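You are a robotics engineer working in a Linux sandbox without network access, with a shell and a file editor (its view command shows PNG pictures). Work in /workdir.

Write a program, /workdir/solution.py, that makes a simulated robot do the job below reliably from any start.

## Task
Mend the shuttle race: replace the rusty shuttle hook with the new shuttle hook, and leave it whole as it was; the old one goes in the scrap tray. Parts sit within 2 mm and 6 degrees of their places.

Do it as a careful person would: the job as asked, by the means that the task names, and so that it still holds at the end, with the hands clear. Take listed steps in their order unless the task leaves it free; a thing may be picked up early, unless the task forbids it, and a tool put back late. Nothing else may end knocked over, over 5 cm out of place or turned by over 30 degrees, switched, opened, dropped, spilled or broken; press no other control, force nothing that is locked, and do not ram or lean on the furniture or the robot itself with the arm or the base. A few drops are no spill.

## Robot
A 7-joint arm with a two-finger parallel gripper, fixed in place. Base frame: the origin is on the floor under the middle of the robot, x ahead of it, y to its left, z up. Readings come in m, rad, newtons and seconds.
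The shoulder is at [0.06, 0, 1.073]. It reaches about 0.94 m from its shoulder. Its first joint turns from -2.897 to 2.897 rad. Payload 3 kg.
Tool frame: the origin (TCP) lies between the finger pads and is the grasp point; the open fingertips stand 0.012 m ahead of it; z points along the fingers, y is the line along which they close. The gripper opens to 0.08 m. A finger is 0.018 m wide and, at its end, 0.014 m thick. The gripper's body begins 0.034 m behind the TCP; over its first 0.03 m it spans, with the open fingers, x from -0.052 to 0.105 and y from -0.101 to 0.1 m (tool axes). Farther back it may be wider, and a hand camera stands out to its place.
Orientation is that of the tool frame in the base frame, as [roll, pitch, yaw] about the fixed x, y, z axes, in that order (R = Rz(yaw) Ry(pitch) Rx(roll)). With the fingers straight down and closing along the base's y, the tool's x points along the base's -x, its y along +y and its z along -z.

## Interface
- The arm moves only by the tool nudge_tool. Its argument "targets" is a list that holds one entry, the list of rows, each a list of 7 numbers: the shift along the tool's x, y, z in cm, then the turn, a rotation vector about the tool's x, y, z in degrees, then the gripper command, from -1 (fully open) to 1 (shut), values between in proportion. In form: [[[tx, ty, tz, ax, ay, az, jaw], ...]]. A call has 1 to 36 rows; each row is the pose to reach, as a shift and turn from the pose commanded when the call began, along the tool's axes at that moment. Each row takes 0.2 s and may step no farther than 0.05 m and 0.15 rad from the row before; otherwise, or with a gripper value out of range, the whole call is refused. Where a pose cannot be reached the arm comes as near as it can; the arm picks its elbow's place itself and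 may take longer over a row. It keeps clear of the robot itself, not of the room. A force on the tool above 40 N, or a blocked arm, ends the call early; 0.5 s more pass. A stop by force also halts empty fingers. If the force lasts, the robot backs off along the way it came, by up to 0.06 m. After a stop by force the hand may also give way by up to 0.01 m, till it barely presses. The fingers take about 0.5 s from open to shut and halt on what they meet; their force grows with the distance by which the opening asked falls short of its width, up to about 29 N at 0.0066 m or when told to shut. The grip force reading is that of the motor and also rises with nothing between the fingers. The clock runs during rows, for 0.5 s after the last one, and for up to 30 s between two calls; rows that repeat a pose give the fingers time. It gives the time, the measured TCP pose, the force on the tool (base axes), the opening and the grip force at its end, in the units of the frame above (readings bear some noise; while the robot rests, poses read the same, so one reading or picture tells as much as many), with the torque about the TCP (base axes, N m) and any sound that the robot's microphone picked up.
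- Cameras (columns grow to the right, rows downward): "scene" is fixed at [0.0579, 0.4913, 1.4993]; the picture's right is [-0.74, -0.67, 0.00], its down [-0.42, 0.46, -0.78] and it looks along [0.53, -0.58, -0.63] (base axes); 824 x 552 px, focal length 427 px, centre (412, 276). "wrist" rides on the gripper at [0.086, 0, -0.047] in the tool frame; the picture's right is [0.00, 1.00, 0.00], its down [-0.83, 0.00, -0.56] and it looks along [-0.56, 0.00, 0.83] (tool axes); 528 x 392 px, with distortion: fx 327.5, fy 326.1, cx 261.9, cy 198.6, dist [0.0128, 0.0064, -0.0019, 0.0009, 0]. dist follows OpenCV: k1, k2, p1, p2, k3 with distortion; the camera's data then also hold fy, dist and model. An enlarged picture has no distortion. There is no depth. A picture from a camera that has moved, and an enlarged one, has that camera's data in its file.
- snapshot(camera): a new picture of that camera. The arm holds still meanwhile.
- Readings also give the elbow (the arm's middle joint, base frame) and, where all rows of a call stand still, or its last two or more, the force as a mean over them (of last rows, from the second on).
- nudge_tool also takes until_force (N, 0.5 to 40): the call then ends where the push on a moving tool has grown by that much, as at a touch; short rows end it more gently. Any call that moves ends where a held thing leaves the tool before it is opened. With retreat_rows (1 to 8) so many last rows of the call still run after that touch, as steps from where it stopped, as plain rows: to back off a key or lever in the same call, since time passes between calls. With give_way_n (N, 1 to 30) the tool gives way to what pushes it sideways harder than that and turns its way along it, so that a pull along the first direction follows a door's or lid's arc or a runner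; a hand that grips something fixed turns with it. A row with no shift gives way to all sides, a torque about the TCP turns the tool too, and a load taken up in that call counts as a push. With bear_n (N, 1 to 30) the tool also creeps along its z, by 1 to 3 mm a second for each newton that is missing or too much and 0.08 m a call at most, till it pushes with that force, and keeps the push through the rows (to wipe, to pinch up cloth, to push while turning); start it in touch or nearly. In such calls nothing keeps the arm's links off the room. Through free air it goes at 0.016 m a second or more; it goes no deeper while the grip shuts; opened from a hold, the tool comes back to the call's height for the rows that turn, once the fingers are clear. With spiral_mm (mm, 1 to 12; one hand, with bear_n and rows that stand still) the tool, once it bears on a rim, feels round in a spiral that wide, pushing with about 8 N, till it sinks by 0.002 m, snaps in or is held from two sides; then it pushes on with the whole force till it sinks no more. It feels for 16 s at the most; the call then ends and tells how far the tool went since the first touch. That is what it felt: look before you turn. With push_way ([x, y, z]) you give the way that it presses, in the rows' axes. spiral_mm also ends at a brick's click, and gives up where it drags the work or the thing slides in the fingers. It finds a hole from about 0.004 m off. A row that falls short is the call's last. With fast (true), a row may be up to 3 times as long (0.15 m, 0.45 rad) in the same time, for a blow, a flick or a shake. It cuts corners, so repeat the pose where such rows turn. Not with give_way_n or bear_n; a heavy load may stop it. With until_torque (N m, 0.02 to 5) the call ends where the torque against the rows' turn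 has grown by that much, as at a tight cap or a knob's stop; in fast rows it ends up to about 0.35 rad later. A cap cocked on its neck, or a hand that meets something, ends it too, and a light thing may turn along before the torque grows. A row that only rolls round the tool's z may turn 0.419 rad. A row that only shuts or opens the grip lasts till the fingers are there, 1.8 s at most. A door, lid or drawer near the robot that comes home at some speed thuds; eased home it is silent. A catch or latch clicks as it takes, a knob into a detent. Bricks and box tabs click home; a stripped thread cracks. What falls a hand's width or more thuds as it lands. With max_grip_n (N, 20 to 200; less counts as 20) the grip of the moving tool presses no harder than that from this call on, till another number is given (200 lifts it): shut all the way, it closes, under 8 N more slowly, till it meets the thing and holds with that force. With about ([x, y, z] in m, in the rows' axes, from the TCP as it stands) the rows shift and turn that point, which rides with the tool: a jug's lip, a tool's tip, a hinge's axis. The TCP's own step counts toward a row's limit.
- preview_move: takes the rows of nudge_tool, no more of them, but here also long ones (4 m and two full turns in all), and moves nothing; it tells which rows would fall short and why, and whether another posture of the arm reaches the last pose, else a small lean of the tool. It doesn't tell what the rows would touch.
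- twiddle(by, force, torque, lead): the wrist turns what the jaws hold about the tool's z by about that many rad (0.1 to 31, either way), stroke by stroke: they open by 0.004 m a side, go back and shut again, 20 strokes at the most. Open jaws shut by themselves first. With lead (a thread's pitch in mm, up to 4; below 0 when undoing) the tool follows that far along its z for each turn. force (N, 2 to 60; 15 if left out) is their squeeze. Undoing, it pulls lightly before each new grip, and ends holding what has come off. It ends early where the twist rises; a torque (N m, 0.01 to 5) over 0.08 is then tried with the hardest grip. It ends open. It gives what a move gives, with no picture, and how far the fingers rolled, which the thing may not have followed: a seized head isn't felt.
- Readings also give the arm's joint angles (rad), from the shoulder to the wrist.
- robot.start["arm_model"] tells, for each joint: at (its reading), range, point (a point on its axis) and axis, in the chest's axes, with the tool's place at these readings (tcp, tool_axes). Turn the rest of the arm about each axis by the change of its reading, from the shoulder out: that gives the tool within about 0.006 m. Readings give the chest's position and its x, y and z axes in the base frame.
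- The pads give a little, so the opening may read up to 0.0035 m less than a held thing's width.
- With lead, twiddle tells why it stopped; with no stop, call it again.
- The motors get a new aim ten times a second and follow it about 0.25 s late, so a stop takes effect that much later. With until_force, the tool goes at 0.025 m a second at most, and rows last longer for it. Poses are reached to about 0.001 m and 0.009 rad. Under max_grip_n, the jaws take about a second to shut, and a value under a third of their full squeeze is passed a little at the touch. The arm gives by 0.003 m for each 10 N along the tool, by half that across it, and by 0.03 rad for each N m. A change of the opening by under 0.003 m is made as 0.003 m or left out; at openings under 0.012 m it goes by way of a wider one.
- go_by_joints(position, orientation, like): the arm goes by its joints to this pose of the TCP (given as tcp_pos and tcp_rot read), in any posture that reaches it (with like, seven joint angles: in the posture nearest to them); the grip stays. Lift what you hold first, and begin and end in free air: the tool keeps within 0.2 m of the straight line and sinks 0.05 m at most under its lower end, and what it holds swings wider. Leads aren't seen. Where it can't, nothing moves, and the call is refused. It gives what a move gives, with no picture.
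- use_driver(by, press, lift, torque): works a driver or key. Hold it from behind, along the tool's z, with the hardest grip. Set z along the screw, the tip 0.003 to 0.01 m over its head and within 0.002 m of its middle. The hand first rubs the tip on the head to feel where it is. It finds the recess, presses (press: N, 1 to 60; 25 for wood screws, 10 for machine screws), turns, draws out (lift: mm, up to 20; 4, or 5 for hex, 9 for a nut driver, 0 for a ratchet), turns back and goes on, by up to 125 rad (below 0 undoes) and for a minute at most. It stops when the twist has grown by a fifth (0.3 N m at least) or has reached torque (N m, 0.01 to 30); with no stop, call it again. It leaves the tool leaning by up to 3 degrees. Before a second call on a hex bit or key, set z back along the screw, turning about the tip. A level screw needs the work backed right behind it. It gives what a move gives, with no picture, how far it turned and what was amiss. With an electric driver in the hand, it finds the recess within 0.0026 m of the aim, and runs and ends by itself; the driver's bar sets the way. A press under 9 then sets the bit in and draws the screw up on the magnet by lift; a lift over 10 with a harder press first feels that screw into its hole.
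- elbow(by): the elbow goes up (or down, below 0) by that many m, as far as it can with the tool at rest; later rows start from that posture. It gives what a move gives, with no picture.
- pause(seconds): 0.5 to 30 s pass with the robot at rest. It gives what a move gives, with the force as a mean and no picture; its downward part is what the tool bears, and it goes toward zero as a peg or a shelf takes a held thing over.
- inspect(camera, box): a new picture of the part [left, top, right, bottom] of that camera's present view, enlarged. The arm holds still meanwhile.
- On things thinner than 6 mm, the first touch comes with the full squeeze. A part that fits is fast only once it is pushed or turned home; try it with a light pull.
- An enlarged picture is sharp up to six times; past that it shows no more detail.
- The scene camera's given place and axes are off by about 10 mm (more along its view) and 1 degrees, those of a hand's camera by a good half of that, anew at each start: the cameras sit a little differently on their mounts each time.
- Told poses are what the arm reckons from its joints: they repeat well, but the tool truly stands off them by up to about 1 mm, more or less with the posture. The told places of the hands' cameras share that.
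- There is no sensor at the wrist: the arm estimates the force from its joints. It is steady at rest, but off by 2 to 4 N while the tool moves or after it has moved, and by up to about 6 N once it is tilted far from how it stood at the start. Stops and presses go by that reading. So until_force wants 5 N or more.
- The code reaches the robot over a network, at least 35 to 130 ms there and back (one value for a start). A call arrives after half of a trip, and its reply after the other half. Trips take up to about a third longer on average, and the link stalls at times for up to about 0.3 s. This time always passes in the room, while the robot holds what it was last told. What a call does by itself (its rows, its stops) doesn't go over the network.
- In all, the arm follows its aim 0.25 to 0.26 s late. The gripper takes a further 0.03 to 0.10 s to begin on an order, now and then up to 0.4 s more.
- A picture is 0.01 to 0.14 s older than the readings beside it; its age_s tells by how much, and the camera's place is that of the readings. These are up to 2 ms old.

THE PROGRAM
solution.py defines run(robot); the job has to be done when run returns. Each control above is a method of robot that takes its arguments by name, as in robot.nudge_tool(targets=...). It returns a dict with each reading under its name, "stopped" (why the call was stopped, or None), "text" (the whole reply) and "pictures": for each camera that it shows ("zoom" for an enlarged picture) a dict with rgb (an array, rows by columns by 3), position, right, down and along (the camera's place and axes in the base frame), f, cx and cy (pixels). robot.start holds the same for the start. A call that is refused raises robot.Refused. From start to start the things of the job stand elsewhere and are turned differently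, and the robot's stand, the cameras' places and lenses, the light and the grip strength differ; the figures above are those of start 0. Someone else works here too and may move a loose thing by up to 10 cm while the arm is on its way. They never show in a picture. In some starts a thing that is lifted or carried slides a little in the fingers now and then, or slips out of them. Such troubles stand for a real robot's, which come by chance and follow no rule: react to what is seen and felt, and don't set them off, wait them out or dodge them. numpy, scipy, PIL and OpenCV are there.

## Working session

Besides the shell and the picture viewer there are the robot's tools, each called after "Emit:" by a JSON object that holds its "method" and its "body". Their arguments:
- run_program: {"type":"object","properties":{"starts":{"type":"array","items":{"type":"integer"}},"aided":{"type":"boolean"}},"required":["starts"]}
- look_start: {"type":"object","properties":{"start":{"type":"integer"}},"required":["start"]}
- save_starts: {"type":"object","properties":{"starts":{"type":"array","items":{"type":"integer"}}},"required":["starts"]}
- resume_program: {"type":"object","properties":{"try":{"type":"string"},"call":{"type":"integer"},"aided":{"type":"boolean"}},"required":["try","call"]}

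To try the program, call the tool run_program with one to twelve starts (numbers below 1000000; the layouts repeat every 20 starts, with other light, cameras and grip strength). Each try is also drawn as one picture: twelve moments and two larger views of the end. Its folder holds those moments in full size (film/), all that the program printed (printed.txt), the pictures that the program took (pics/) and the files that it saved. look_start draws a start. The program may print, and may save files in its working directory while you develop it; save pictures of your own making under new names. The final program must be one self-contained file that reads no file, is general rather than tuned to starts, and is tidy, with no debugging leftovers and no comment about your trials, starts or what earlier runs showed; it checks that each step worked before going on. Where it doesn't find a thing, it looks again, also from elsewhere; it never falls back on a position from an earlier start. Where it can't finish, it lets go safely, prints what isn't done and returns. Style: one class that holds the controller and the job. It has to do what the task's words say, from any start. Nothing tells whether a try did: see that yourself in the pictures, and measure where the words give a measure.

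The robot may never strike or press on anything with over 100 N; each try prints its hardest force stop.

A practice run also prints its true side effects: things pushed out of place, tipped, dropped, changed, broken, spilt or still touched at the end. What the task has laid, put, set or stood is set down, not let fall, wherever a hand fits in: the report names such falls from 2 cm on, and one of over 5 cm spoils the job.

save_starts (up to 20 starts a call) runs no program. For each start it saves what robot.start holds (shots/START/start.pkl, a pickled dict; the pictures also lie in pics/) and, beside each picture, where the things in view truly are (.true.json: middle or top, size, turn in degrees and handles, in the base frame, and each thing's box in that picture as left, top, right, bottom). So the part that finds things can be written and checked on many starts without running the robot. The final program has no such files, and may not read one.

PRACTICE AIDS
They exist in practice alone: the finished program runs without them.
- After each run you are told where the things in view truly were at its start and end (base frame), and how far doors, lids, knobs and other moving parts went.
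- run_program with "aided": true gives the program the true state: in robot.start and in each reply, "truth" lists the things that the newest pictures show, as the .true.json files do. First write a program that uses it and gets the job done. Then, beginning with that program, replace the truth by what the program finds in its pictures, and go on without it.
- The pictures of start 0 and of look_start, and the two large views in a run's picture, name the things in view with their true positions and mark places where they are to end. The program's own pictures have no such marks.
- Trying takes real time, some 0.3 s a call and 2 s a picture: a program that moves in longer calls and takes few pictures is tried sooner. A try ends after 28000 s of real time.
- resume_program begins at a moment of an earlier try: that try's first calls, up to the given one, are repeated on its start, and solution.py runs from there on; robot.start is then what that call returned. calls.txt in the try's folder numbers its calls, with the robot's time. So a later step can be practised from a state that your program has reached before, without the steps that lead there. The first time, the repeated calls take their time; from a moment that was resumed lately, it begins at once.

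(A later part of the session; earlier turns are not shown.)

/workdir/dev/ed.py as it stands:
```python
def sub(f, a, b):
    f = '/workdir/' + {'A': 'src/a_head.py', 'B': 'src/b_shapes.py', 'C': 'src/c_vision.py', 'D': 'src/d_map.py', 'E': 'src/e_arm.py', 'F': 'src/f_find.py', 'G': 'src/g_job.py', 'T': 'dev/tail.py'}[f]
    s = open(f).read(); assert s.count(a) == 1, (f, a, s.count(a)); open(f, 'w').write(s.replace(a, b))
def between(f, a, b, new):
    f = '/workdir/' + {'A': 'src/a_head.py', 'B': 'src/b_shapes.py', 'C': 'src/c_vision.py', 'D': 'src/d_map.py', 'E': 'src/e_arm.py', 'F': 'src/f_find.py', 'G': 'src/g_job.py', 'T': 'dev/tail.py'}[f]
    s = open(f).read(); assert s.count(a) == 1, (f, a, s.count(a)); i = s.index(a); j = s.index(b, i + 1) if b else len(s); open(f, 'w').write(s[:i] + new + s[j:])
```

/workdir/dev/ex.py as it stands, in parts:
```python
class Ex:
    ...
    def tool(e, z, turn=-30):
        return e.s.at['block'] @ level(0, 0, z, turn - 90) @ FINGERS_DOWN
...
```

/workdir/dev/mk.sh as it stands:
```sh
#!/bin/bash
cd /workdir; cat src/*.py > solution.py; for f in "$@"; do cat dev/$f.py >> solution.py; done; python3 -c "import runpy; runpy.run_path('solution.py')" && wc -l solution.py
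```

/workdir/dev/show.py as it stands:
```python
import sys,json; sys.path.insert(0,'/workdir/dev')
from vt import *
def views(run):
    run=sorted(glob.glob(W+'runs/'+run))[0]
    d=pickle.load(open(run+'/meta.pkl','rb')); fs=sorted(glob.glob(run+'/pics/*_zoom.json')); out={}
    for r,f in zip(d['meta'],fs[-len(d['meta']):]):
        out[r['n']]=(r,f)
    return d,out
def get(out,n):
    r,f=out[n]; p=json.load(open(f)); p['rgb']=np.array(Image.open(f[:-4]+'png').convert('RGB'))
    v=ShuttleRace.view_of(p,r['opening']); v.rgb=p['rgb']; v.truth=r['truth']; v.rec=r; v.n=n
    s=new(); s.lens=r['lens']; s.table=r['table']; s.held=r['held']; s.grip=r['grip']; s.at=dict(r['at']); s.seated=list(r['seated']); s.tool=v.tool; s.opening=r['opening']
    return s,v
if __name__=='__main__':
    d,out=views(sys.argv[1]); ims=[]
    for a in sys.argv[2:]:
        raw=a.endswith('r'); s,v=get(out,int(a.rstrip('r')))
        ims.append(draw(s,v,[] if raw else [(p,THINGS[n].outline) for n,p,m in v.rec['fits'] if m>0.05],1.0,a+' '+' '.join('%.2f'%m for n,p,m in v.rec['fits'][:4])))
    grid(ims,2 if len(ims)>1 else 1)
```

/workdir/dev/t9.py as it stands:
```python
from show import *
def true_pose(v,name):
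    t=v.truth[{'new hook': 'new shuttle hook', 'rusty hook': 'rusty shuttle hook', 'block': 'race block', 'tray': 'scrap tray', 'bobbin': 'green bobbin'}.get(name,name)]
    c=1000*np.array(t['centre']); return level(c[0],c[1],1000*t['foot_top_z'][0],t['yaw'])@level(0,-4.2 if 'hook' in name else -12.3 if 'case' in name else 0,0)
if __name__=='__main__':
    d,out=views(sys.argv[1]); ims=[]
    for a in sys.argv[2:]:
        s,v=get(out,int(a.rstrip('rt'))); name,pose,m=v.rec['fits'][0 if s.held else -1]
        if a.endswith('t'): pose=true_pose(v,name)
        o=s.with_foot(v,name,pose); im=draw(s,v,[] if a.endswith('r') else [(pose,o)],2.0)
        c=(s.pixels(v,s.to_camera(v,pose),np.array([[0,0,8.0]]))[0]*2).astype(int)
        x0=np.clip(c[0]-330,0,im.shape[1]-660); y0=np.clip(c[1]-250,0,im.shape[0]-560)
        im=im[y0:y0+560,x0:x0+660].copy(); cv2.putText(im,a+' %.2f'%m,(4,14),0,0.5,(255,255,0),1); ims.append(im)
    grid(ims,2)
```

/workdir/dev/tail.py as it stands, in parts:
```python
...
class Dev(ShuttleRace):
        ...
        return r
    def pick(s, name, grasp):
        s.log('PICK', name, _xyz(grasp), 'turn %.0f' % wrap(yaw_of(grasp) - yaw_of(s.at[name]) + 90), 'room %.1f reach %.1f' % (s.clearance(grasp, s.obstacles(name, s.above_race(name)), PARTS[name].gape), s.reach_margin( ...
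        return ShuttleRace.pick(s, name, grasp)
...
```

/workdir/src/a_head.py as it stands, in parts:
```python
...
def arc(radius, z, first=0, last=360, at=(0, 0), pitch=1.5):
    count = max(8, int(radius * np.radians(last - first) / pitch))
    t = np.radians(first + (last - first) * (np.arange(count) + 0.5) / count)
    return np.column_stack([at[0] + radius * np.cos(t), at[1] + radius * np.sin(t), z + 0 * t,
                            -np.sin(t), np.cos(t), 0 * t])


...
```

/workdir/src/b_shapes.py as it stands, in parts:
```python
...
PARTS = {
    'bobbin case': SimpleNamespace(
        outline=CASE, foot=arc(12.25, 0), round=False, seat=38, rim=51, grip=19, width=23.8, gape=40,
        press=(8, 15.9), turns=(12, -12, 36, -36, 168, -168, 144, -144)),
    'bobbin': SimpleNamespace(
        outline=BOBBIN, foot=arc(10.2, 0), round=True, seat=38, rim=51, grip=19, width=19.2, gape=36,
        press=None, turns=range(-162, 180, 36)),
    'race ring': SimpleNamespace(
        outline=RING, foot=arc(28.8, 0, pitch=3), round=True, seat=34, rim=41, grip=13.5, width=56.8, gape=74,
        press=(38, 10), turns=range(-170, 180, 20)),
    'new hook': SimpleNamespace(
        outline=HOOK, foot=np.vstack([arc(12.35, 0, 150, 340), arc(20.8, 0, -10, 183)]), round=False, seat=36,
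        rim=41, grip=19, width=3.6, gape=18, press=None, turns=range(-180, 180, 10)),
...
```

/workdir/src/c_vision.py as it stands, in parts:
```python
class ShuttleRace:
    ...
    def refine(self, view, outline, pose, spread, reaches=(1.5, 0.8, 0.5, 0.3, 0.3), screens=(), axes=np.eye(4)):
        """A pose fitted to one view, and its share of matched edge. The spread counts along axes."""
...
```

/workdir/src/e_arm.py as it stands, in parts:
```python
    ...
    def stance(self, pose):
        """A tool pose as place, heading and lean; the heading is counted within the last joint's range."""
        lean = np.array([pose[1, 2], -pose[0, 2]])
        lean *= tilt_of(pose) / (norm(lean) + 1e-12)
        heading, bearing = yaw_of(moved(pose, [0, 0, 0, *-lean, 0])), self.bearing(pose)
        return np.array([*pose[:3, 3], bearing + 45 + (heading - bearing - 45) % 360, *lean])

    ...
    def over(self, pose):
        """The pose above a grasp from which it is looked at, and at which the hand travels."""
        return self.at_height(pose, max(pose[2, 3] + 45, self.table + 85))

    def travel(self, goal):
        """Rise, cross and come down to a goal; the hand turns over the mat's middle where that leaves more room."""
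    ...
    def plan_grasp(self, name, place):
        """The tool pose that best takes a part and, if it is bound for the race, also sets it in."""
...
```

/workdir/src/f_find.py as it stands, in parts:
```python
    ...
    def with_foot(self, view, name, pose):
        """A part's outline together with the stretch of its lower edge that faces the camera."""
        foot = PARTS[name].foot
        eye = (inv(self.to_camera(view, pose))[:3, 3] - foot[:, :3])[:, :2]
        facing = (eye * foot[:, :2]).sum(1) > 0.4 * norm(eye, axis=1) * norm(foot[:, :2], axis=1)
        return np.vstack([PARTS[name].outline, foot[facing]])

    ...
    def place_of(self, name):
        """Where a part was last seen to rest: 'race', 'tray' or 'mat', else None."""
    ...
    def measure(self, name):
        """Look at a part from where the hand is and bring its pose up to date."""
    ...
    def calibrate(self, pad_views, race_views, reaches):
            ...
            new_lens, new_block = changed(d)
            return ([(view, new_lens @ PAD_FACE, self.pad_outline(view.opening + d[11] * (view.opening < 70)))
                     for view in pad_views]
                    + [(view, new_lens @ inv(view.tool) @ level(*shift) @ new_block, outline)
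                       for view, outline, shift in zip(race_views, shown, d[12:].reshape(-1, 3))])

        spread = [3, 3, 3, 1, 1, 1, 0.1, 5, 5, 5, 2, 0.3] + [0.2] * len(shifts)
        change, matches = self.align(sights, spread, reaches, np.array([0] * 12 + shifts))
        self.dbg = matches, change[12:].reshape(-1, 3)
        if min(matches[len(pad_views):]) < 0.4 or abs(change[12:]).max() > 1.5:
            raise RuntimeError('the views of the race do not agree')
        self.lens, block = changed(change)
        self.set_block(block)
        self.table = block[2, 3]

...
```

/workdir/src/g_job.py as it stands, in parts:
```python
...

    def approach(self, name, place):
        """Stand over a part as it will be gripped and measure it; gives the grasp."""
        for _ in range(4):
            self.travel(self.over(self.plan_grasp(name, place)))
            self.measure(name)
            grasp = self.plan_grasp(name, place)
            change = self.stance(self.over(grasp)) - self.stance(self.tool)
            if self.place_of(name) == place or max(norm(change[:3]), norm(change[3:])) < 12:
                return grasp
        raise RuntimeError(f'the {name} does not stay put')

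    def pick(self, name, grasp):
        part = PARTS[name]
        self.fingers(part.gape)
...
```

View /workdir/dev/a.png

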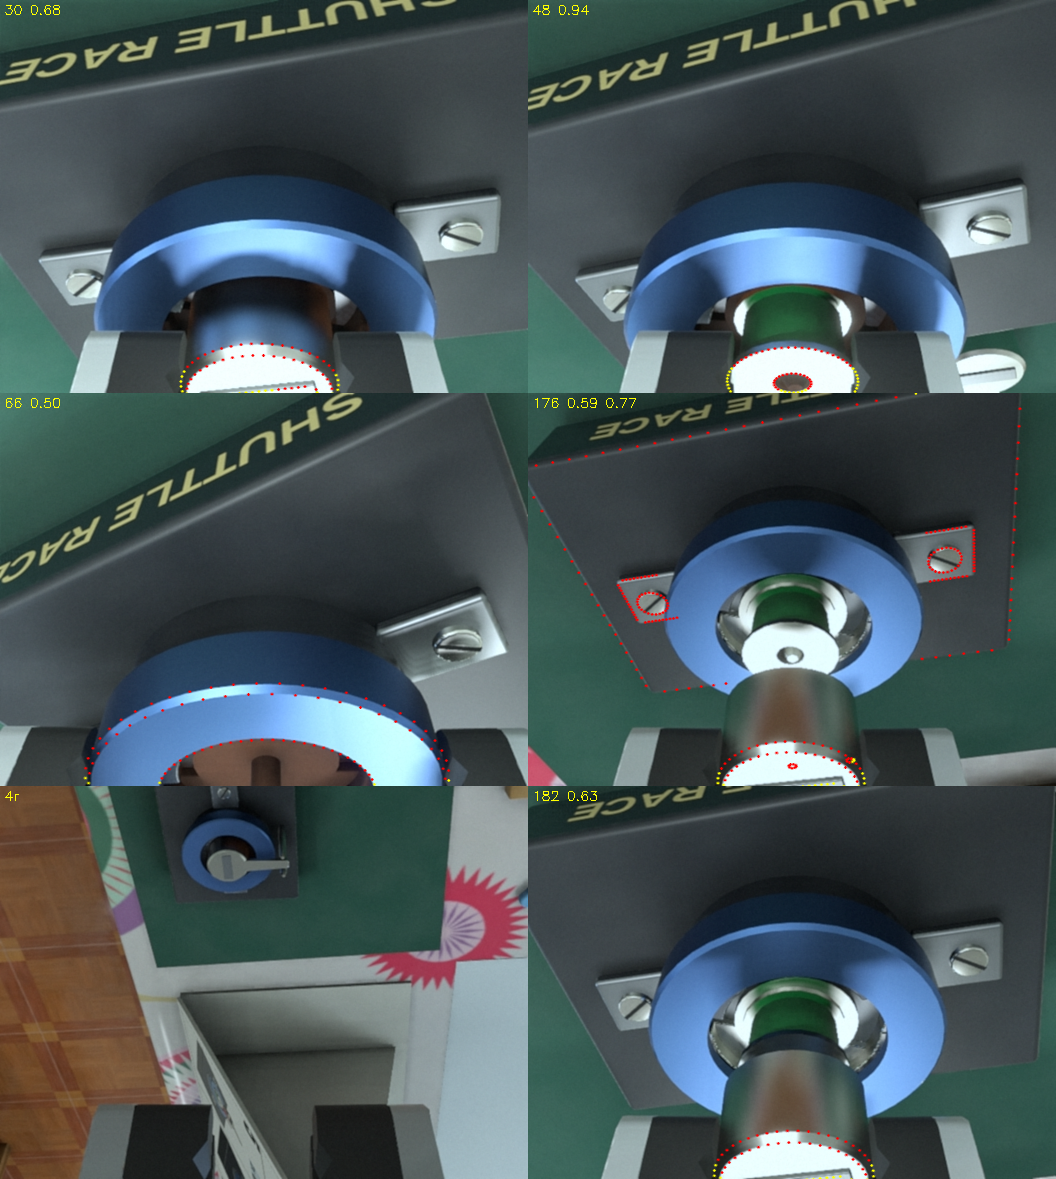

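```bash
cd /workdir; for r in 15 4; do echo == $r; sed -n '/BRING bobbin race/,$p' runs/032_start$r/log.txt | grep "spot.*bobbin.* 20 \|hold\|lower\|SPIRAL\|BRING" | cut -c1-215 | tail -22 | sed 's/  */ /g'; done
```

```text
== 15
146 194.9 BRING bobbin race
149 197.4 spot 149 bobbin 20 [766.9 21.2 778.2 y-1.5 t0.0] m 0.80 TRUE [767.0 22.0 777.0 y-2.0 t0]
153 202.3 hold 153 bobbin grip [ 0.68 0.06 17.65] change [ 0.26 0.06 -0.68] [ 0. -0.03 0. ] m 0.91 [767.1 20.9 778.9 y-1.5 t0.0] TRUE [767.0 22.0 778.0 y-2.0 t0]
158 210.0 hold 158 bobbin grip [ 0.75 0.05 17.45] change [ 0.06 -0.01 -0.21] [ 0. -0.63 0. ] m 0.70 [842.0 -101.9 840.4 y-1.6 t0.7] TRUE [842.0 -100.0 840.0 y-2.0 t0]
160 211.5 hold 160 bobbin grip [ 0.81 0.05 17.31] change [ 0.07 0. -0.14] [ 0. -0.43 0. ] m 0.73 [842.9 -101.8 831.7 y-1.5 t0.6] TRUE [843.0 -100.0 831.0 y-2.0 t1]
161 214.7 lower bobbin True rel [0.3 0.5 0.4 y-0.1 t0.7]
165 219.1 spot 165 bobbin 20 [843.4 -101.2 816.1 y-1.5 t0.0] m 0.93 rel [0.6 0.2 38.1 y-0.0 t0.0] TRUE [844.0 -100.0 815.0 y-2.0 t0]
165 219.1 BRING bobbin case race
167 220.9 spot 167 bobbin case 20 [814.1 -20.3 777.4 y-2.7 t0.0] m 0.76 TRUE [814.4 -19.3 777.0 y-3.0 t0]
172 227.8 hold 172 bobbin case grip [ 0.04 0.06 19.04] change [0.06 0.06 0.32] [0. 0. 0.01] m 0.66 [814.0 -20.3 777.1 y-2.7 t0.0] TRUE [814.4 -19.3 777.0 y-3.0 t0]
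176 234.2 hold 176 WIDE 0.49 bobbin case grip [-1.61 0.07 19.28] change [-1.65 0.01 0.24] [ 0.04 -2.06 0.34] m 0.59 [843.3 -100.1 839.8 y-2.0 t1.9] TRUE [842.6 -101.3 840.0 y-2.0 t0]
178 235.9 hold 178 bobbin case grip [-1.39 0.07 19.2 ] change [ 0.22 -0. -0.08] [0. 0.14 0.03] m 0.61 [843.0 -101.3 832.0 y-1.3 t0.3] TRUE [842.8 -101.3 830.0 y-1.0 t2]
180 236.9 hold 180 bobbin case grip [-1.36 0.06 19.25] change [ 0.03 -0.02 0.04] [0. 0.2 0.03] m 0.60 [843.1 -101.3 832.3 y-1.3 t0.5] TRUE [842.8 -101.3 831.0 y-1.0 t2]
182 237.9 hold 182 bobbin case grip [-1.23 0.01 19.1 ] change [ 0.13 -0.05 -0.14] [ 0. -0.2 0.04] m 0.63 [843.4 -100.6 832.5 y-1.3 t0.3] TRUE [842.8 -100.3 831.0 y-1.0 t2]
183 240.2 lower bobbin case False rel [1.5 1.0 11.2 y0.1 t0.3]
184 244.6 nudge 2 [0. 0. 0. 0. 0. 0. 1.] SPIRAL -> [843. -99.8 835.5] F [1.0, 0.1, 1.5] w 23.8 stopped in row 2: it sank and bears again, or is held from two sides; 
187 246.5 hold 187 bobbin case grip [-1.29 0.03 18.83] change [-0.06 0.02 -0.27] [-0. -0.9 -0.06] m 0.61 [843.4 -101.3 819.4 y-1.2 t1.0] TRUE [842.8 -101.3 819.0 y-1.0 t1]
189 247.5 hold 189 bobbin case grip [-1.31 0.02 18.88] change [-0.02 -0.01 0.04] [-0. -0.07 -0.02] m 0.64 [842.6 -100.9 819.8 y-1.2 t1.1] TRUE [842.8 -101.3 819.0 y-1.0 t1]
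190 249.1 lower bobbin case True rel [0.1 0.6 1.1 y0.2 t1.2]
194 252.8 spot 194 bobbin case 20 [842.6 -100.9 816.3 y-0.5 t0.0] m 0.90 rel [-0.1 0.8 38.4 y0.9 t0.0] TRUE [842.8 -100.3 816.0 y-1.0 t0]
== 4
146 189.0 spot 146 bobbin 20 [249.5 749.9 778.0 y111.4 t0.0] m 0.83 TRUE [248.0 750.0 777.0 y112.0 t0]
158 209.9 spot 158 bobbin 20 [192.1 696.4 777.7 y111.4 t0.0] m 0.84 TRUE [192.0 698.0 777.0 y105.0 t0]
163 217.5 hold 163 bobbin grip [ 0.08 -0.16 17.05] change [ 0.11 -0.16 -1.53] [-0. -0.02 -0. ] m 0.89 [191.9 696.2 779.2 y111.4 t0.0] TRUE [191.0 698.0 778.0 y105.0 t1]
167 223.4 hold 167 bobbin grip [ 0.17 -0.17 16.89] change [ 0.09 -0.01 -0.15] [-0. -0.49 -0. ] m 0.74 [161.8 785.3 839.7 y111.9 t0.8] TRUE [161.0 787.0 839.0 y106.0 t1]
169 224.8 hold 169 bobbin grip [ 0.32 -0.16 16.77] change [ 0.15 0.01 -0.13] [-0. -0.19 -0. ] m 0.74 [164.1 785.8 831.7 y112.7 t0.4] TRUE [163.0 788.0 830.0 y106.0 t1]
170 228.3 lower bobbin False rel [0.1 -0.5 0.8 y0.0 t0.2]
174 234.1 spot 174 bobbin 20 [164.6 787.7 815.9 y111.3 t0.0] m 0.93 rel [0.7 0.2 38.2 y-0.0 t0.0] TRUE [164.0 788.0 815.0 y106.0 t0]
174 234.1 BRING bobbin case race
176 235.9 spot 176 bobbin case 20 [103.8 725.3 777.3 y111.1 t0.0] m 0.76 TRUE [102.5 725.4 777.0 y111.0 t0]
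181 242.8 hold 181 bobbin case grip [-0.49 -0.04 18.5 ] change [ 0.08 -0.04 -0.39] [-0. -0. 0.] m 0.74 [103.9 725.3 777.7 y111.1 t0.0] TRUE [102.5 725.4 777.0 y111.0 t0]
186 249.8 hold 186 WIDE 0.47 bobbin case grip [-2.07 0.05 18.74] change [-1.57 0.09 0.24] [-0.02 -1.89 -0.15] m 0.68 [163.7 786.8 839.4 y111.3 t2.2] TRUE [164.5 787.4 839.0 y111.0 t0]
188 251.3 hold 188 bobbin case grip [-2.02 0.05 18.82] change [ 0.05 -0. 0.08] [-0. 0.27 -0.04] m 0.67 [164.9 788.0 831.8 y111.4 t0.1] TRUE [165.5 788.4 830.0 y111.0 t2]
189 253.7 lower bobbin case False rel [1.0 -0.1 11.4 y-0.1 t0.3]
190 260.0 nudge 2 [0. 0. 0. 0. 0. 0. 1.] SPIRAL -> [164.4 788.2 835.5] F [0.3, -1.1, 1.2] w 23.4 stopped in row 2: it sank and bears again, or is held from two sides; 
193 261.8 hold 193 bobbin case grip [-2. -0.03 18.54] change [ 0.02 -0.08 -0.28] [-0. -0.45 -0.12] m 0.70 [165.7 787.2 819.4 y111.8 t0.5] TRUE [166.4 787.6 818.0 y112.0 t1]
194 263.0 lower bobbin case False rel [0.7 0.5 3.0 y0.5 t0.3]
198 266.6 spot 198 bobbin case 20 [164.6 787.7 816.5 y115.3 t0.0] m 0.81 rel [0.7 0.4 38.7 y3.9 t0.0] TRUE [164.1 788.2 816.0 y115.0 t0]
202 272.3 hold 202 bobbin case grip [ 0.79 -0.01 18.56] change [ 0.13 -0.01 -0.29] [-0. -0. 0.] m 0.73 [164.8 787.4 816.8 y115.3 t0.0] TRUE [164.1 788.2 816.0 y115.0 t0]
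206 276.2 hold 206 bobbin case grip [ 0.63 0.01 18.59] change [-0.16 0.02 0.03] [ 0. -0.22 -0.7 ] m 0.58 [165.3 787.8 840.0 y112.3 t0.5] TRUE [164.5 788.4 840.0 y111.0 t0]
208 277.7 hold 208 bobbin case grip [ 0.52 0.02 18.28] change [-0.11 0.01 -0.31] [-0. -0.98 0. ] m 0.62 [165.2 787.6 832.4 y111.3 t1.1] TRUE [165.6 788.2 831.0 y110.0 t0]
209 280.8 lower bobbin case True rel [0.6 0.4 1.3 y-0.2 t0.8]
213 284.4 spot 213 bobbin case 20 [164.9 787.2 816.4 y110.4 t0.0] m 0.81 rel [0.3 0.4 38.7 y-1.0 t0.0] TRUE [164.6 788.2 816.0 y110.0 t0]
```

```bash
cd /workdir/dev; cat > t17.py <<'E'
from t9 import *
res={}
for run in ['032_start%d'%k for k in (0,15,2,4,6,8)]:
    d,out=views(run); ns=sorted(out); prev=None
    for n in ns:
        r=out[n][0]
        if r['held'] and prev and not prev['held'] and 'hook' not in r['held']:
            s,v=get(out,n); name=s.held; part=PARTS[name]; e=v.tool@s.grip
            a,m=s.refine(v,part.outline,e,[.3,.4,.6,.03,.1,.01 if part.round else 2],axes=v.tool)
            f,m3=s.refine(v,s.with_foot(v,name,a)[len(part.outline):],a,[3,.1,.01,.05,.05,.01],axes=v.tool,reaches=(1.2,.8,.5,.3))
            res.setdefault(name,[]).append('%s:top(%.1f %.1f m%.2f) foot %.2f m%.2f'%(run[9:],*(inv(v.tool)@a-s.grip)[[0,2],3],m,(inv(v.tool)@f-inv(v.tool)@a)[0,3],m3))
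        prev=r
for k,v in res.items(): print(k); print('\n'.join('  '+' | '.join(v[i:i+3]) for i in range(0,len(v),3)))
E
python3 t17.py
```

```text
bobbin case
  0:top(0.1 -0.3 m0.81) foot -0.60 m0.82 | 0:top(-0.1 0.1 m0.70) foot -0.44 m0.92 | 15:top(-0.0 -0.0 m0.78) foot -1.04 m0.99
  15:top(0.0 -0.0 m0.65) foot -0.90 m0.98 | 2:top(0.0 -0.0 m0.77) foot -0.63 m0.89 | 2:top(-0.0 0.0 m0.77) foot -0.77 m0.94
  4:top(0.0 0.0 m0.78) foot -0.78 m0.88 | 4:top(0.0 0.0 m0.69) foot -0.85 m0.97 | 4:top(0.0 0.0 m0.77) foot -0.68 m0.98
  6:top(0.0 0.0 m0.78) foot -0.58 m0.96 | 6:top(0.0 0.0 m0.80) foot -0.63 m0.91 | 8:top(-0.0 -0.0 m0.79) foot -0.59 m0.93
  8:top(-0.1 0.1 m0.75) foot -0.59 m0.95
bobbin
  0:top(-0.0 0.0 m0.96) foot -0.60 m0.91 | 0:top(-0.0 -0.0 m0.92) foot -0.44 m0.82 | 15:top(0.0 0.0 m0.81) foot -1.21 m0.86
  15:top(0.0 -0.0 m0.87) foot -0.90 m0.89 | 2:top(0.0 -0.0 m0.93) foot -0.67 m0.88 | 2:top(0.2 -0.1 m0.92) foot -0.60 m0.84
  4:top(0.0 0.0 m0.87) foot -0.59 m0.83 | 4:top(0.0 0.0 m0.88) foot -0.95 m0.90 | 6:top(0.1 -0.1 m0.95) foot -0.56 m0.91
  6:top(-0.1 0.1 m0.96) foot -0.74 m0.90 | 8:top(0.0 -0.1 m0.94) foot -0.52 m0.87 | 8:top(0.1 -0.1 m0.96) foot -0.55 m0.73
race ring
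  0:top(-0.0 0.0 m0.79) foot -0.33 m0.93 | 0:top(-0.0 0.1 m0.79) foot -0.34 m0.91 | 15:top(-0.4 0.3 m0.77) foot -0.60 m0.72
  15:top(-0.2 0.2 m0.80) foot -0.49 m0.91 | 2:top(-0.1 -0.0 m0.85) foot -0.32 m0.76 | 2:top(-0.0 -0.0 m0.86) foot -0.35 m0.89
  4:top(-0.1 0.1 m0.73) foot -0.38 m0.74 | 4:top(-0.1 0.1 m0.78) foot -0.50 m0.81 | 6:top(-0.0 0.0 m0.82) foot -0.27 m0.74
  6:top(0.0 0.0 m0.85) foot -0.33 m0.94 | 8:top(-0.0 0.0 m0.85) foot -0.32 m0.96 | 8:top(0.0 0.0 m0.77) foot -0.30 m0.84
```

```bash
cd /workdir/dev; python3 - <<'E'
from ed import *
sub('B',"foot=arc(12.25, 0),","foot=arc(12.25, 0.5),")
sub('B',"foot=arc(10.2, 0),","foot=arc(10.2, 0.5),")
sub('B',"foot=arc(28.8, 0, pitch=3)","foot=arc(28.8, 0.3, pitch=3)")
sub('B',"arc(12.35, 0, 150, 340), arc(20.8, 0, -10, 183)","arc(12.35, 0.3, 150, 340), arc(20.8, 0.3, -10, 183)")
between('G',"    def approach(self, name, place):","    def pick(",'''    def approach(self, name, place):
        """Stand over a part as it will be gripped and measure it; gives the grasp."""
        self.travel(self.over(self.plan_grasp(name, place)))
        for _ in range(2):
            self.measure(name)
            grasp = self.plan_grasp(name, place)
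            change = self.stance(self.over(grasp)) - self.stance(self.tool)
            if self.place_of(name) == place or max(norm(change[:3]), norm(change[3:])) < 12:
                break
            self.travel(self.over(grasp))
        return grasp

''')
sub('F',"        self.dbg = matches, change[12:].reshape(-1, 3)\n","")
E
./mk.sh tail; sed -n '/BRING new hook/,/BRING race ring/p' ../runs/032_start8/log.txt | grep "spot.* 20 \|hold\|lower\|PICK" | cut -c1-200 | sed 's/  */ /g'
```

```text
1160 solution.py
107 131.8 spot 107 new hook 20 [532.9 349.2 777.2 y119.3 t0.0] m 0.75 TRUE [533.6 350.1 777.0 y120.0 t0]
107 131.8 PICK new hook [532.9 349.2 796.2 y-10.7 t0.0] turn -40 room 11.7 reach 71.1
111 137.0 hold 111 new hook grip [-0.05 -0.12 19.42] change [ 0.5 -0.12 -0.08] [-0. -0.02 1.22] m 0.74 [533.5 349.5 777.3 y118.1 t0.0] TRUE [532.6 350.1 777.0 y120.0 t1]
116 145.6 hold 116 new hook grip [ 0.03 -0.17 19.26] change [ 0.08 -0.06 -0.16] [-0. -0.34 -0.11] m 0.59 [593.9 454.5 839.9 y41.9 t0.4] TRUE [594.9 455.9 839.0 y43.0 t1]
116 145.6 spot 116 block 20 [594.3 453.8 777.5 y41.2 t0.1] m 0.72 rel [-0.4 0.2 0.0 y-0.0 t0.1] TRUE [595.0 455.0 777.0 y41.0 t0]
118 147.4 hold 118 new hook grip [ 0.09 -0.12 19.24] change [ 0.06 0.05 -0.03] [ 0. -0.1 1.27] m 0.58 [594.6 454.1 821.4 y39.7 t0.4] TRUE [595.8 455.9 821.0 y42.0 t1]
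120 148.3 hold 120 new hook grip [ 0.13 -0.13 19.21] change [ 0.03 -0.01 -0.02] [-0. 0.07 0.03] m 0.59 [594.5 453.9 821.0 y39.7 t0.4] TRUE [594.8 455.9 821.0 y42.0 t1]
121 150.3 lower new hook False rel [0.2 -0.2 3.6 y-1.5 t0.4]
124 152.9 hold 124 new hook grip [ 0.12 -0.18 19.54] change [-0.01 -0.05 0.33] [ 0. 0.29 -1.63] m 0.59 [594.1 453.7 839.3 y42.7 t0.6] TRUE [594.9 454.9 838.0 y43.0 t4]
124 152.9 spot 124 block 20 [594.1 453.8 777.4 y41.2 t0.0] m 0.75 rel [-0.1 0.1 -0.1 y-0.0 t0.0] TRUE [595.0 455.0 777.0 y41.0 t0]
126 154.7 hold 126 WIDE 0.50 new hook grip [ 0.06 -0.1 19.54] change [-0.06 0.08 0. ] [-0. -0.09 -0.66] m 0.56 [593.3 454.5 820.5 y42.0 t0.1] TRUE [593.8 455.9 819.0 y42.0 t5]
128 155.8 hold 128 WIDE 0.48 new hook grip [-0.19 -0.2 20.87] change [-0.25 -0.1 1.33] [ 0.01 -3.64 0.38] m 0.59 [594.3 453.9 819.7 y41.5 t3.7] TRUE [594.8 454.9 819.0 y42.0 t5]
129 157.7 lower new hook True rel [0.5 -0.1 1.6 y0.3 t3.8]
133 161.7 spot 133 block 20 [594.5 453.4 777.6 y41.3 t0.0] m 0.72 rel [0.1 -0.5 0.2 y0.1 t0.0] TRUE [595.0 455.0 777.0 y41.0 t0]
133 161.7 spot 133 new hook 20 [594.3 452.8 813.6 y40.9 t0.0] m 0.83 rel [-0.6 -0.3 36.0 y-0.4 t0.0] TRUE [594.8 454.8 813.0 y41.0 t0]
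```

Emit:
{"method": "run_program", "body": {"starts": [29,30,32,33,34,36,37,38,39], "aided": true}}

```text
start 29: the program ran to its end; ended at 260 s after 196 calls; force stops 0; side effects: none; picture: runs/033_start29/film.png
truly, at the start (base frame, m): race block middle [0.18, 0.781, 0.804], turned 111.0 degrees; new shuttle hook middle [0.213, 0.649, 0.784], turned 177.0 degrees; race ring middle [0.18, 0.781, 0.816], turned 111.0 degrees; bobbin case middle [0.168, 0.776, 0.823], turned 111.0 degrees; rusty shuttle hook middle [0.176, 0.779, 0.82], turned 111.0 degrees; race scrap top [0.11, 0.583, 0.781], turned 90.0 degrees; lid middle [-0.17, 0.565, 0.844], turned -90.0 degrees; thread spool middle [-0.054, 0.568, 0.809], turned -9.0 degrees; small jar middle [-0.17, 0.565, 0.811], turned -90.0 degrees; thread spool middle [-0.054, 0.616, 0.809], turned -171.0 degrees; thread spool middle [-0.006, 0.616, 0.809], turned -88.0 degrees; thread spool middle [-0.054, 0.664, 0.809], turned -127.0 degrees; thread spool middle [-0.006, 0.664, 0.809], turned -136.0 degrees; button middle [-0.144, 0.637, 0.777], turned -87.0 degrees; spool rack middle [-0.03, 0.64, 0.798], turned -90.0 degrees; button middle [-0.18, 0.638, 0.777], turned -40.0 degrees
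truly, at the end (base frame, m): race block middle [0.18, 0.781, 0.804], turned 111.0 degrees; new shuttle hook middle [0.176, 0.779, 0.82], turned 112.0 degrees; race ring middle [0.18, 0.781, 0.816], turned 111.0 degrees; bobbin case middle [0.168, 0.776, 0.823], turned 111.0 degrees; rusty shuttle hook middle [0.104, 0.58, 0.788], turned 112.0 degrees; race scrap top [0.11, 0.583, 0.781], turned 90.0 degrees; scrap tray middle [0.11, 0.583, 0.787], turned 90.0 degrees; thread spool middle [-0.006, 0.616, 0.809], turned -88.0 degrees; thread spool middle [-0.006, 0.664, 0.809], turned -136.0 degrees; thread spool middle [-0.054, 0.568, 0.809], turned -9.0 degrees; thread spool middle [-0.006, 0.712, 0.809], turned 18.0 degrees; thread spool middle [-0.054, 0.616, 0.809], turned -171.0 degrees; thread spool middle [-0.054, 0.664, 0.809], turned -127.0 degrees; spool rack middle [-0.03, 0.64, 0.798], turned -90.0 degrees; thread spool middle [-0.054, 0.712, 0.809], turned 135.0 degrees; lid middle [-0.17, 0.565, 0.844], turned -90.0 degrees
The new hook is in, the race is whole again and the rusty hook lies in the scrap tray.
calls 196 pics 51 robot s 260 real s 280

start 30: the program ran to its end; ended at 256 s after 200 calls; force stops 0; side effects: none; picture: runs/033_start30/film.png
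truly, at the start (base frame, m): race block middle [0.118, 0.777, 0.804], turned 128.0 degrees; new shuttle hook middle [0.16, 0.593, 0.784], turned -98.0 degrees; race ring middle [0.118, 0.777, 0.816], turned 128.0 degrees; bobbin case middle [0.108, 0.769, 0.823], turned 128.0 degrees; race scrap top [0.06, 0.583, 0.781], turned 90.0 degrees
truly, at the end (base frame, m): race block middle [0.118, 0.777, 0.804], turned 128.0 degrees; new shuttle hook middle [0.114, 0.774, 0.82], turned 129.0 degrees; race ring middle [0.118, 0.777, 0.816], turned 126.0 degrees; bobbin case middle [0.108, 0.769, 0.823], turned 128.0 degrees; rusty shuttle hook middle [0.055, 0.58, 0.788], turned 128.0 degrees; race scrap top [0.06, 0.583, 0.781], turned 90.0 degrees; scrap tray middle [0.06, 0.583, 0.787], turned 90.0 degrees; thread spool middle [-0.056, 0.616, 0.809], turned -88.0 degrees; thread spool middle [-0.056, 0.664, 0.809], turned -136.0 degrees; thread spool middle [-0.056, 0.712, 0.809], turned 18.0 degrees; thread spool middle [-0.104, 0.568, 0.809], turned -9.0 degrees; thread spool middle [-0.104, 0.616, 0.809], turned -171.0 degrees; thread spool middle [-0.104, 0.664, 0.809], turned -127.0 degrees; spool rack middle [-0.08, 0.64, 0.798], turned -90.0 degrees; thread spool middle [-0.104, 0.712, 0.809], turned 135.0 degrees; button middle [-0.194, 0.637, 0.777], turned -87.0 degrees
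The new hook is in, the race is whole again and the rusty hook lies in the scrap tray.
calls 200 pics 53 robot s 256 real s 306

start 32: the program ran to its end; ended at 265 s after 203 calls; force stops 0; side effects: none; picture: runs/033_start32/film.png
truly, at the start (base frame, m): race block middle [0.199, 0.78, 0.804], turned 82.0 degrees; new shuttle hook middle [0.212, 0.616, 0.784], turned 93.0 degrees; race ring middle [0.199, 0.78, 0.816], turned 82.0 degrees; bobbin case middle [0.187, 0.782, 0.823], turned 82.0 degrees; rusty shuttle hook middle [0.195, 0.78, 0.82], turned 82.0 degrees; race scrap top [0.09, 0.653, 0.781], turned -80.0 degrees
truly, at the end (base frame, m): race block middle [0.199, 0.78, 0.804], turned 82.0 degrees; new shuttle hook middle [0.195, 0.78, 0.82], turned 83.0 degrees; race ring middle [0.199, 0.78, 0.816], turned 79.0 degrees; bobbin case middle [0.187, 0.782, 0.823], turned 82.0 degrees; rusty shuttle hook middle [0.085, 0.649, 0.788], turned 82.0 degrees; race scrap top [0.09, 0.653, 0.781], turned -80.0 degrees; scrap tray middle [0.09, 0.653, 0.787], turned -80.0 degrees; thread spool middle [-0.006, 0.616, 0.809], turned -88.0 degrees; thread spool middle [-0.006, 0.664, 0.809], turned -136.0 degrees; thread spool middle [-0.006, 0.712, 0.809], turned 18.0 degrees; thread spool middle [-0.054, 0.568, 0.809], turned -9.0 degrees; thread spool middle [-0.054, 0.616, 0.809], turned -171.0 degrees; thread spool middle [-0.054, 0.664, 0.809], turned -127.0 degrees; spool rack middle [-0.03, 0.64, 0.798], turned -90.0 degrees; thread spool middle [-0.054, 0.712, 0.809], turned 135.0 degrees; tailor's chalk middle [-0.019, 0.83, 0.778], turned -70.0 degrees
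Setback: the fingers missed the race ring.
The new hook is in, the race is whole again and the rusty hook lies in the scrap tray.
calls 203 pics 52 robot s 265 real s 301

start 33: the program ran to its end; ended at 247 s after 194 calls; force stops 0; side effects: none; picture: runs/033_start33/film.png
truly, at the start (base frame, m): race block middle [0.16, 0.791, 0.804], turned 117.0 degrees; new shuttle hook middle [0.214, 0.6, 0.784], turned 69.0 degrees; race ring middle [0.16, 0.791, 0.816], turned 117.0 degrees; bobbin case middle [0.149, 0.785, 0.823], turned 117.0 degrees; rusty shuttle hook middle [0.156, 0.789, 0.82], turned 117.0 degrees; race scrap top [0.121, 0.613, 0.781], turned 75.0 degrees; scrap tray middle [0.121, 0.613, 0.787], turned 75.0 degrees
truly, at the end (base frame, m): race block middle [0.16, 0.791, 0.804], turned 117.0 degrees; new shuttle hook middle [0.156, 0.789, 0.82], turned 115.0 degrees; race ring middle [0.16, 0.791, 0.816], turned 117.0 degrees; bobbin case middle [0.149, 0.785, 0.823], turned 120.0 degrees; rusty shuttle hook middle [0.114, 0.607, 0.788], turned 117.0 degrees; race scrap top [0.121, 0.613, 0.781], turned 75.0 degrees; scrap tray middle [0.121, 0.613, 0.787], turned 75.0 degrees; thread spool middle [-0.006, 0.616, 0.809], turned -88.0 degrees; thread spool middle [-0.006, 0.664, 0.809], turned -136.0 degrees; thread spool middle [-0.054, 0.568, 0.809], turned -9.0 degrees; thread spool middle [-0.054, 0.616, 0.809], turned -171.0 degrees; thread spool middle [-0.006, 0.712, 0.809], turned 18.0 degrees; thread spool middle [-0.054, 0.664, 0.809], turned -127.0 degrees; spool rack middle [-0.03, 0.64, 0.798], turned -90.0 degrees; thread spool middle [-0.054, 0.712, 0.809], turned 135.0 degrees; button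 middle [-0.144, 0.637, 0.777], turned -87.0 degrees
The new hook is in, the race is whole again and the rusty hook lies in the scrap tray.
calls 194 pics 50 robot s 248 real s 291

start 34: the program ran to its end; ended at 244 s after 201 calls; force stops 0; side effects: none; picture: runs/033_start34/film.png
truly, at the start (base frame, m): race block middle [0.132, 0.75, 0.804], turned 76.0 degrees; new shuttle hook middle [0.176, 0.637, 0.784], turned 123.0 degrees; race ring middle [0.132, 0.75, 0.816], turned 76.0 degrees; bobbin case middle [0.12, 0.753, 0.823], turned 76.0 degrees; rusty shuttle hook middle [0.128, 0.751, 0.82], turned 76.0 degrees; race scrap top [0.044, 0.604, 0.781], turned -4.0 degrees; thread spool middle [-0.056, 0.566, 0.809], turned -88.0 degrees; thread spool middle [-0.104, 0.518, 0.809], turned -9.0 degrees; scrap tray middle [0.044, 0.604, 0.787], turned -4.0 degrees; thread spool middle [-0.104, 0.566, 0.809], turned -171.0 degrees; thread spool middle [-0.056, 0.614, 0.809], turned -136.0 degrees; spool rack middle [-0.08, 0.59, 0.798], turned -90.0 degrees; thread spool middle [-0.104, 0.614, 0.809], turned -127.0 degrees; thread spool middle [-0.056, 0.662, 0.809], turned 18.0 degrees; lid middle [-0.22, 0.515, 0.844], turned -90.0 degrees
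truly, at the end (base frame, m): race block middle [0.132, 0.75, 0.804], turned 76.0 degrees; new shuttle hook middle [0.127, 0.751, 0.82], turned 76.0 degrees; race ring middle [0.132, 0.75, 0.816], turned 76.0 degrees; bobbin case middle [0.12, 0.753, 0.823], turned 76.0 degrees; rusty shuttle hook middle [0.039, 0.605, 0.788], turned 67.0 degrees; race scrap top [0.044, 0.604, 0.781], turned -4.0 degrees; scrap tray middle [0.044, 0.604, 0.787], turned -4.0 degrees; thread spool middle [-0.056, 0.566, 0.809], turned -88.0 degrees; thread spool middle [-0.056, 0.614, 0.809], turned -136.0 degrees; thread spool middle [-0.104, 0.518, 0.809], turned -9.0 degrees; thread spool middle [-0.104, 0.566, 0.809], turned -171.0 degrees; thread spool middle [-0.056, 0.662, 0.809], turned 18.0 degrees; thread spool middle [-0.104, 0.614, 0.809], turned -127.0 degrees; spool rack middle [-0.08, 0.59, 0.798], turned -90.0 degrees; thread spool middle [-0.104, 0.662, 0.809], turned 135.0 degrees; button middle [-0.194, 0.587, 0.777], turned -87.0 degrees
The new hook is in, the race is whole again and the rusty hook lies in the scrap tray.
calls 201 pics 55 robot s 244 real s 293

start 36: the program ran to its end; ended at 222 s after 186 calls; force stops 0; side effects: none; picture: runs/033_start36/film.png
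truly, at the start (base frame, m): race block middle [0.165, 0.777, 0.804], turned 83.0 degrees; new shuttle hook middle [0.069, 0.716, 0.784], turned 24.0 degrees; race ring middle [0.165, 0.777, 0.816], turned 83.0 degrees; bobbin case middle [0.153, 0.778, 0.823], turned 83.0 degrees; rusty shuttle hook middle [0.161, 0.777, 0.82], turned 83.0 degrees; race scrap top [0.115, 0.612, 0.781], turned -166.0 degrees; scrap tray middle [0.115, 0.612, 0.787], turned -166.0 degrees
truly, at the end (base frame, m): race block middle [0.165, 0.776, 0.804], turned 83.0 degrees; new shuttle hook middle [0.16, 0.777, 0.82], turned 85.0 degrees; race ring middle [0.165, 0.776, 0.816], turned 83.0 degrees; bobbin case middle [0.153, 0.778, 0.823], turned 84.0 degrees; rusty shuttle hook middle [0.109, 0.612, 0.788], turned 83.0 degrees; race scrap top [0.115, 0.612, 0.781], turned -166.0 degrees; scrap tray middle [0.115, 0.612, 0.787], turned -166.0 degrees; thread spool middle [-0.006, 0.666, 0.809], turned -88.0 degrees; thread spool middle [-0.006, 0.714, 0.809], turned -136.0 degrees; thread spool middle [-0.006, 0.762, 0.809], turned 18.0 degrees; thread spool middle [-0.054, 0.618, 0.809], turned -9.0 degrees; thread spool middle [-0.054, 0.666, 0.809], turned -171.0 degrees; thread spool middle [-0.054, 0.714, 0.809], turned -127.0 degrees; spool rack middle [-0.03, 0.69, 0.798], turned -90.0 degrees; thread spool middle [-0.054, 0.762, 0.809], turned 135.0 degrees; tailor's chalk middle [-0.019, 0.88, 0.778], turned -70.0 degrees
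The new hook is in, the race is whole again and the rusty hook lies in the scrap tray.
calls 186 pics 49 robot s 222 real s 262

start 37: the program ran to its end; ended at 229 s after 189 calls; force stops 0; side effects: none; picture: runs/033_start37/film.png
truly, at the start (base frame, m): race block middle [0.082, 0.78, 0.804], turned 43.0 degrees; new shuttle hook middle [0.112, 0.657, 0.784], turned -113.0 degrees; race ring middle [0.082, 0.78, 0.816], turned 43.0 degrees; bobbin case middle [0.074, 0.789, 0.823], turned 43.0 degrees; rusty shuttle hook middle [0.079, 0.783, 0.82], turned 43.0 degrees; race scrap top [0.01, 0.583, 0.781], turned 90.0 degrees; scrap tray middle [0.01, 0.583, 0.787], turned 90.0 degrees
truly, at the end (base frame, m): race block middle [0.082, 0.78, 0.804], turned 43.0 degrees; new shuttle hook middle [0.079, 0.783, 0.82], turned 45.0 degrees; race ring middle [0.082, 0.78, 0.816], turned 43.0 degrees; bobbin case middle [0.074, 0.789, 0.823], turned 43.0 degrees; rusty shuttle hook middle [0.007, 0.587, 0.788], turned 43.0 degrees; race scrap top [0.01, 0.583, 0.781], turned 90.0 degrees; scrap tray middle [0.01, 0.583, 0.787], turned 90.0 degrees; thread spool middle [-0.106, 0.616, 0.809], turned -88.0 degrees; thread spool middle [-0.106, 0.664, 0.809], turned -136.0 degrees; thread spool middle [-0.154, 0.568, 0.809], turned -9.0 degrees; thread spool middle [-0.106, 0.712, 0.809], turned 18.0 degrees; thread spool middle [-0.154, 0.616, 0.809], turned -171.0 degrees; thread spool middle [-0.154, 0.664, 0.809], turned -127.0 degrees; spool rack middle [-0.13, 0.64, 0.798], turned -90.0 degrees; thread spool middle [-0.154, 0.712, 0.809], turned 135.0 degrees; tailor's chalk middle [-0.119, 0.83, 0.778], turned -70.0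 degrees
The new hook is in, the race is whole again and the rusty hook lies in the scrap tray.
calls 189 pics 49 robot s 229 real s 272

start 38: the program ran to its end; ended at 238 s after 198 calls; force stops 0; side effects: none; picture: runs/033_start38/film.png
truly, at the start (base frame, m): race block middle [0.216, 0.69, 0.804], turned 61.0 degrees; new shuttle hook middle [0.276, 0.562, 0.784], turned 93.0 degrees; race ring middle [0.216, 0.69, 0.816], turned 61.0 degrees; bobbin case middle [0.205, 0.696, 0.823], turned 61.0 degrees; rusty shuttle hook middle [0.212, 0.692, 0.82], turned 61.0 degrees; race scrap top [0.16, 0.533, 0.781], turned 90.0 degrees; lid middle [-0.12, 0.515, 0.844], turned -90.0 degrees; thread spool middle [-0.004, 0.518, 0.809], turned -9.0 degrees; small jar middle [-0.12, 0.515, 0.811], turned -90.0 degrees; thread spool middle [-0.004, 0.566, 0.809], turned -171.0 degrees; thread spool middle [0.044, 0.566, 0.809], turned -88.0 degrees; thread spool middle [-0.004, 0.614, 0.809], turned -127.0 degrees; thread spool middle [0.044, 0.614, 0.809], turned -136.0 degrees; spool rack middle [0.02, 0.59, 0.798], turned -90.0 degrees; button middle [-0.094, 0.587, 0.777], turned -87.0 degrees; scrap tray middle [0.16, 0.533, 0.787], turned 90.0 degrees
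truly, at the end (base frame, m): race block middle [0.216, 0.69, 0.804], turned 61.0 degrees; new shuttle hook middle [0.212, 0.692, 0.82], turned 59.0 degrees; race ring middle [0.216, 0.69, 0.816], turned 63.0 degrees; bobbin case middle [0.205, 0.696, 0.823], turned 58.0 degrees; rusty shuttle hook middle [0.155, 0.535, 0.788], turned 61.0 degrees; race scrap top [0.16, 0.533, 0.781], turned 90.0 degrees; scrap tray middle [0.16, 0.533, 0.787], turned 90.0 degrees; thread spool middle [0.044, 0.566, 0.809], turned -88.0 degrees; thread spool middle [0.044, 0.614, 0.809], turned -136.0 degrees; thread spool middle [-0.004, 0.518, 0.809], turned -9.0 degrees; thread spool middle [0.044, 0.662, 0.809], turned 18.0 degrees; thread spool middle [-0.004, 0.566, 0.809], turned -171.0 degrees; thread spool middle [-0.004, 0.614, 0.809], turned -127.0 degrees; spool rack middle [0.02, 0.59, 0.798], turned -90.0 degrees; thread spool middle [-0.004, 0.662, 0.809], turned 135.0 degrees; tailor's chalk middle [0.031, 0.78, 0.778], turned -70.0 degrees
The new hook is in, the race is whole again and the rusty hook lies in the scrap tray.
calls 198 pics 52 robot s 238 real s 290

start 39: the program ran to its end; ended at 252 s after 200 calls; force stops 0; side effects: none; picture: runs/033_start39/film.png
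truly, at the start (base frame, m): race block middle [0.55, 0.579, 0.804], turned 40.0 degrees; new shuttle hook middle [0.58, 0.423, 0.784], turned 126.0 degrees; race ring middle [0.55, 0.579, 0.816], turned 40.0 degrees; bobbin case middle [0.543, 0.589, 0.823], turned 40.0 degrees; rusty shuttle hook middle [0.548, 0.583, 0.82], turned 40.0 degrees; race scrap top [0.449, 0.484, 0.781], turned 112.0 degrees; thread spool middle [0.293, 0.581, 0.809], turned -54.0 degrees; thread spool middle [0.361, 0.581, 0.809], turned -133.0 degrees; thread spool middle [0.327, 0.615, 0.809], turned 144.0 degrees; thread spool middle [0.395, 0.615, 0.809], turned 179.0 degrees; scrap tray middle [0.449, 0.484, 0.787], turned 112.0 degrees; thread spool middle [0.361, 0.649, 0.809], turned -172.0 degrees; spool rack middle [0.361, 0.615, 0.798], turned -135.0 degrees; thread spool middle [0.429, 0.649, 0.809], turned -27.0 degrees; thread spool middle [0.395, 0.683, 0.809], turned 90.0 degrees; button middle [0.278, 0.694, 0.777], turned -132.0 degrees
truly, at the end (base frame, m): race block middle [0.55, 0.579, 0.804], turned 40.0 degrees; new shuttle hook middle [0.548, 0.583, 0.82], turned 40.0 degrees; race ring middle [0.55, 0.579, 0.816], turned 39.0 degrees; bobbin case middle [0.543, 0.589, 0.823], turned 39.0 degrees; rusty shuttle hook middle [0.444, 0.488, 0.788], turned 38.0 degrees; race scrap top [0.449, 0.484, 0.781], turned 112.0 degrees; scrap tray middle [0.449, 0.484, 0.787], turned 112.0 degrees; thread spool middle [0.361, 0.581, 0.809], turned -133.0 degrees; thread spool middle [0.395, 0.615, 0.809], turned 179.0 degrees; thread spool middle [0.429, 0.649, 0.809], turned -27.0 degrees; thread spool middle [0.293, 0.581, 0.809], turned -54.0 degrees; thread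 spool middle [0.327, 0.615, 0.809], turned 144.0 degrees; thread spool middle [0.361, 0.649, 0.809], turned -172.0 degrees; spool rack middle [0.361, 0.615, 0.798], turned -135.0 degrees; thread spool middle [0.395, 0.683, 0.809], turned 90.0 degrees; tailor's chalk middle [0.503, 0.742, 0.778], turned -115.0 degrees
The new hook is in, the race is whole again and the rusty hook lies in the scrap tray.
calls 200 pics 52 robot s 252 real s 292
```

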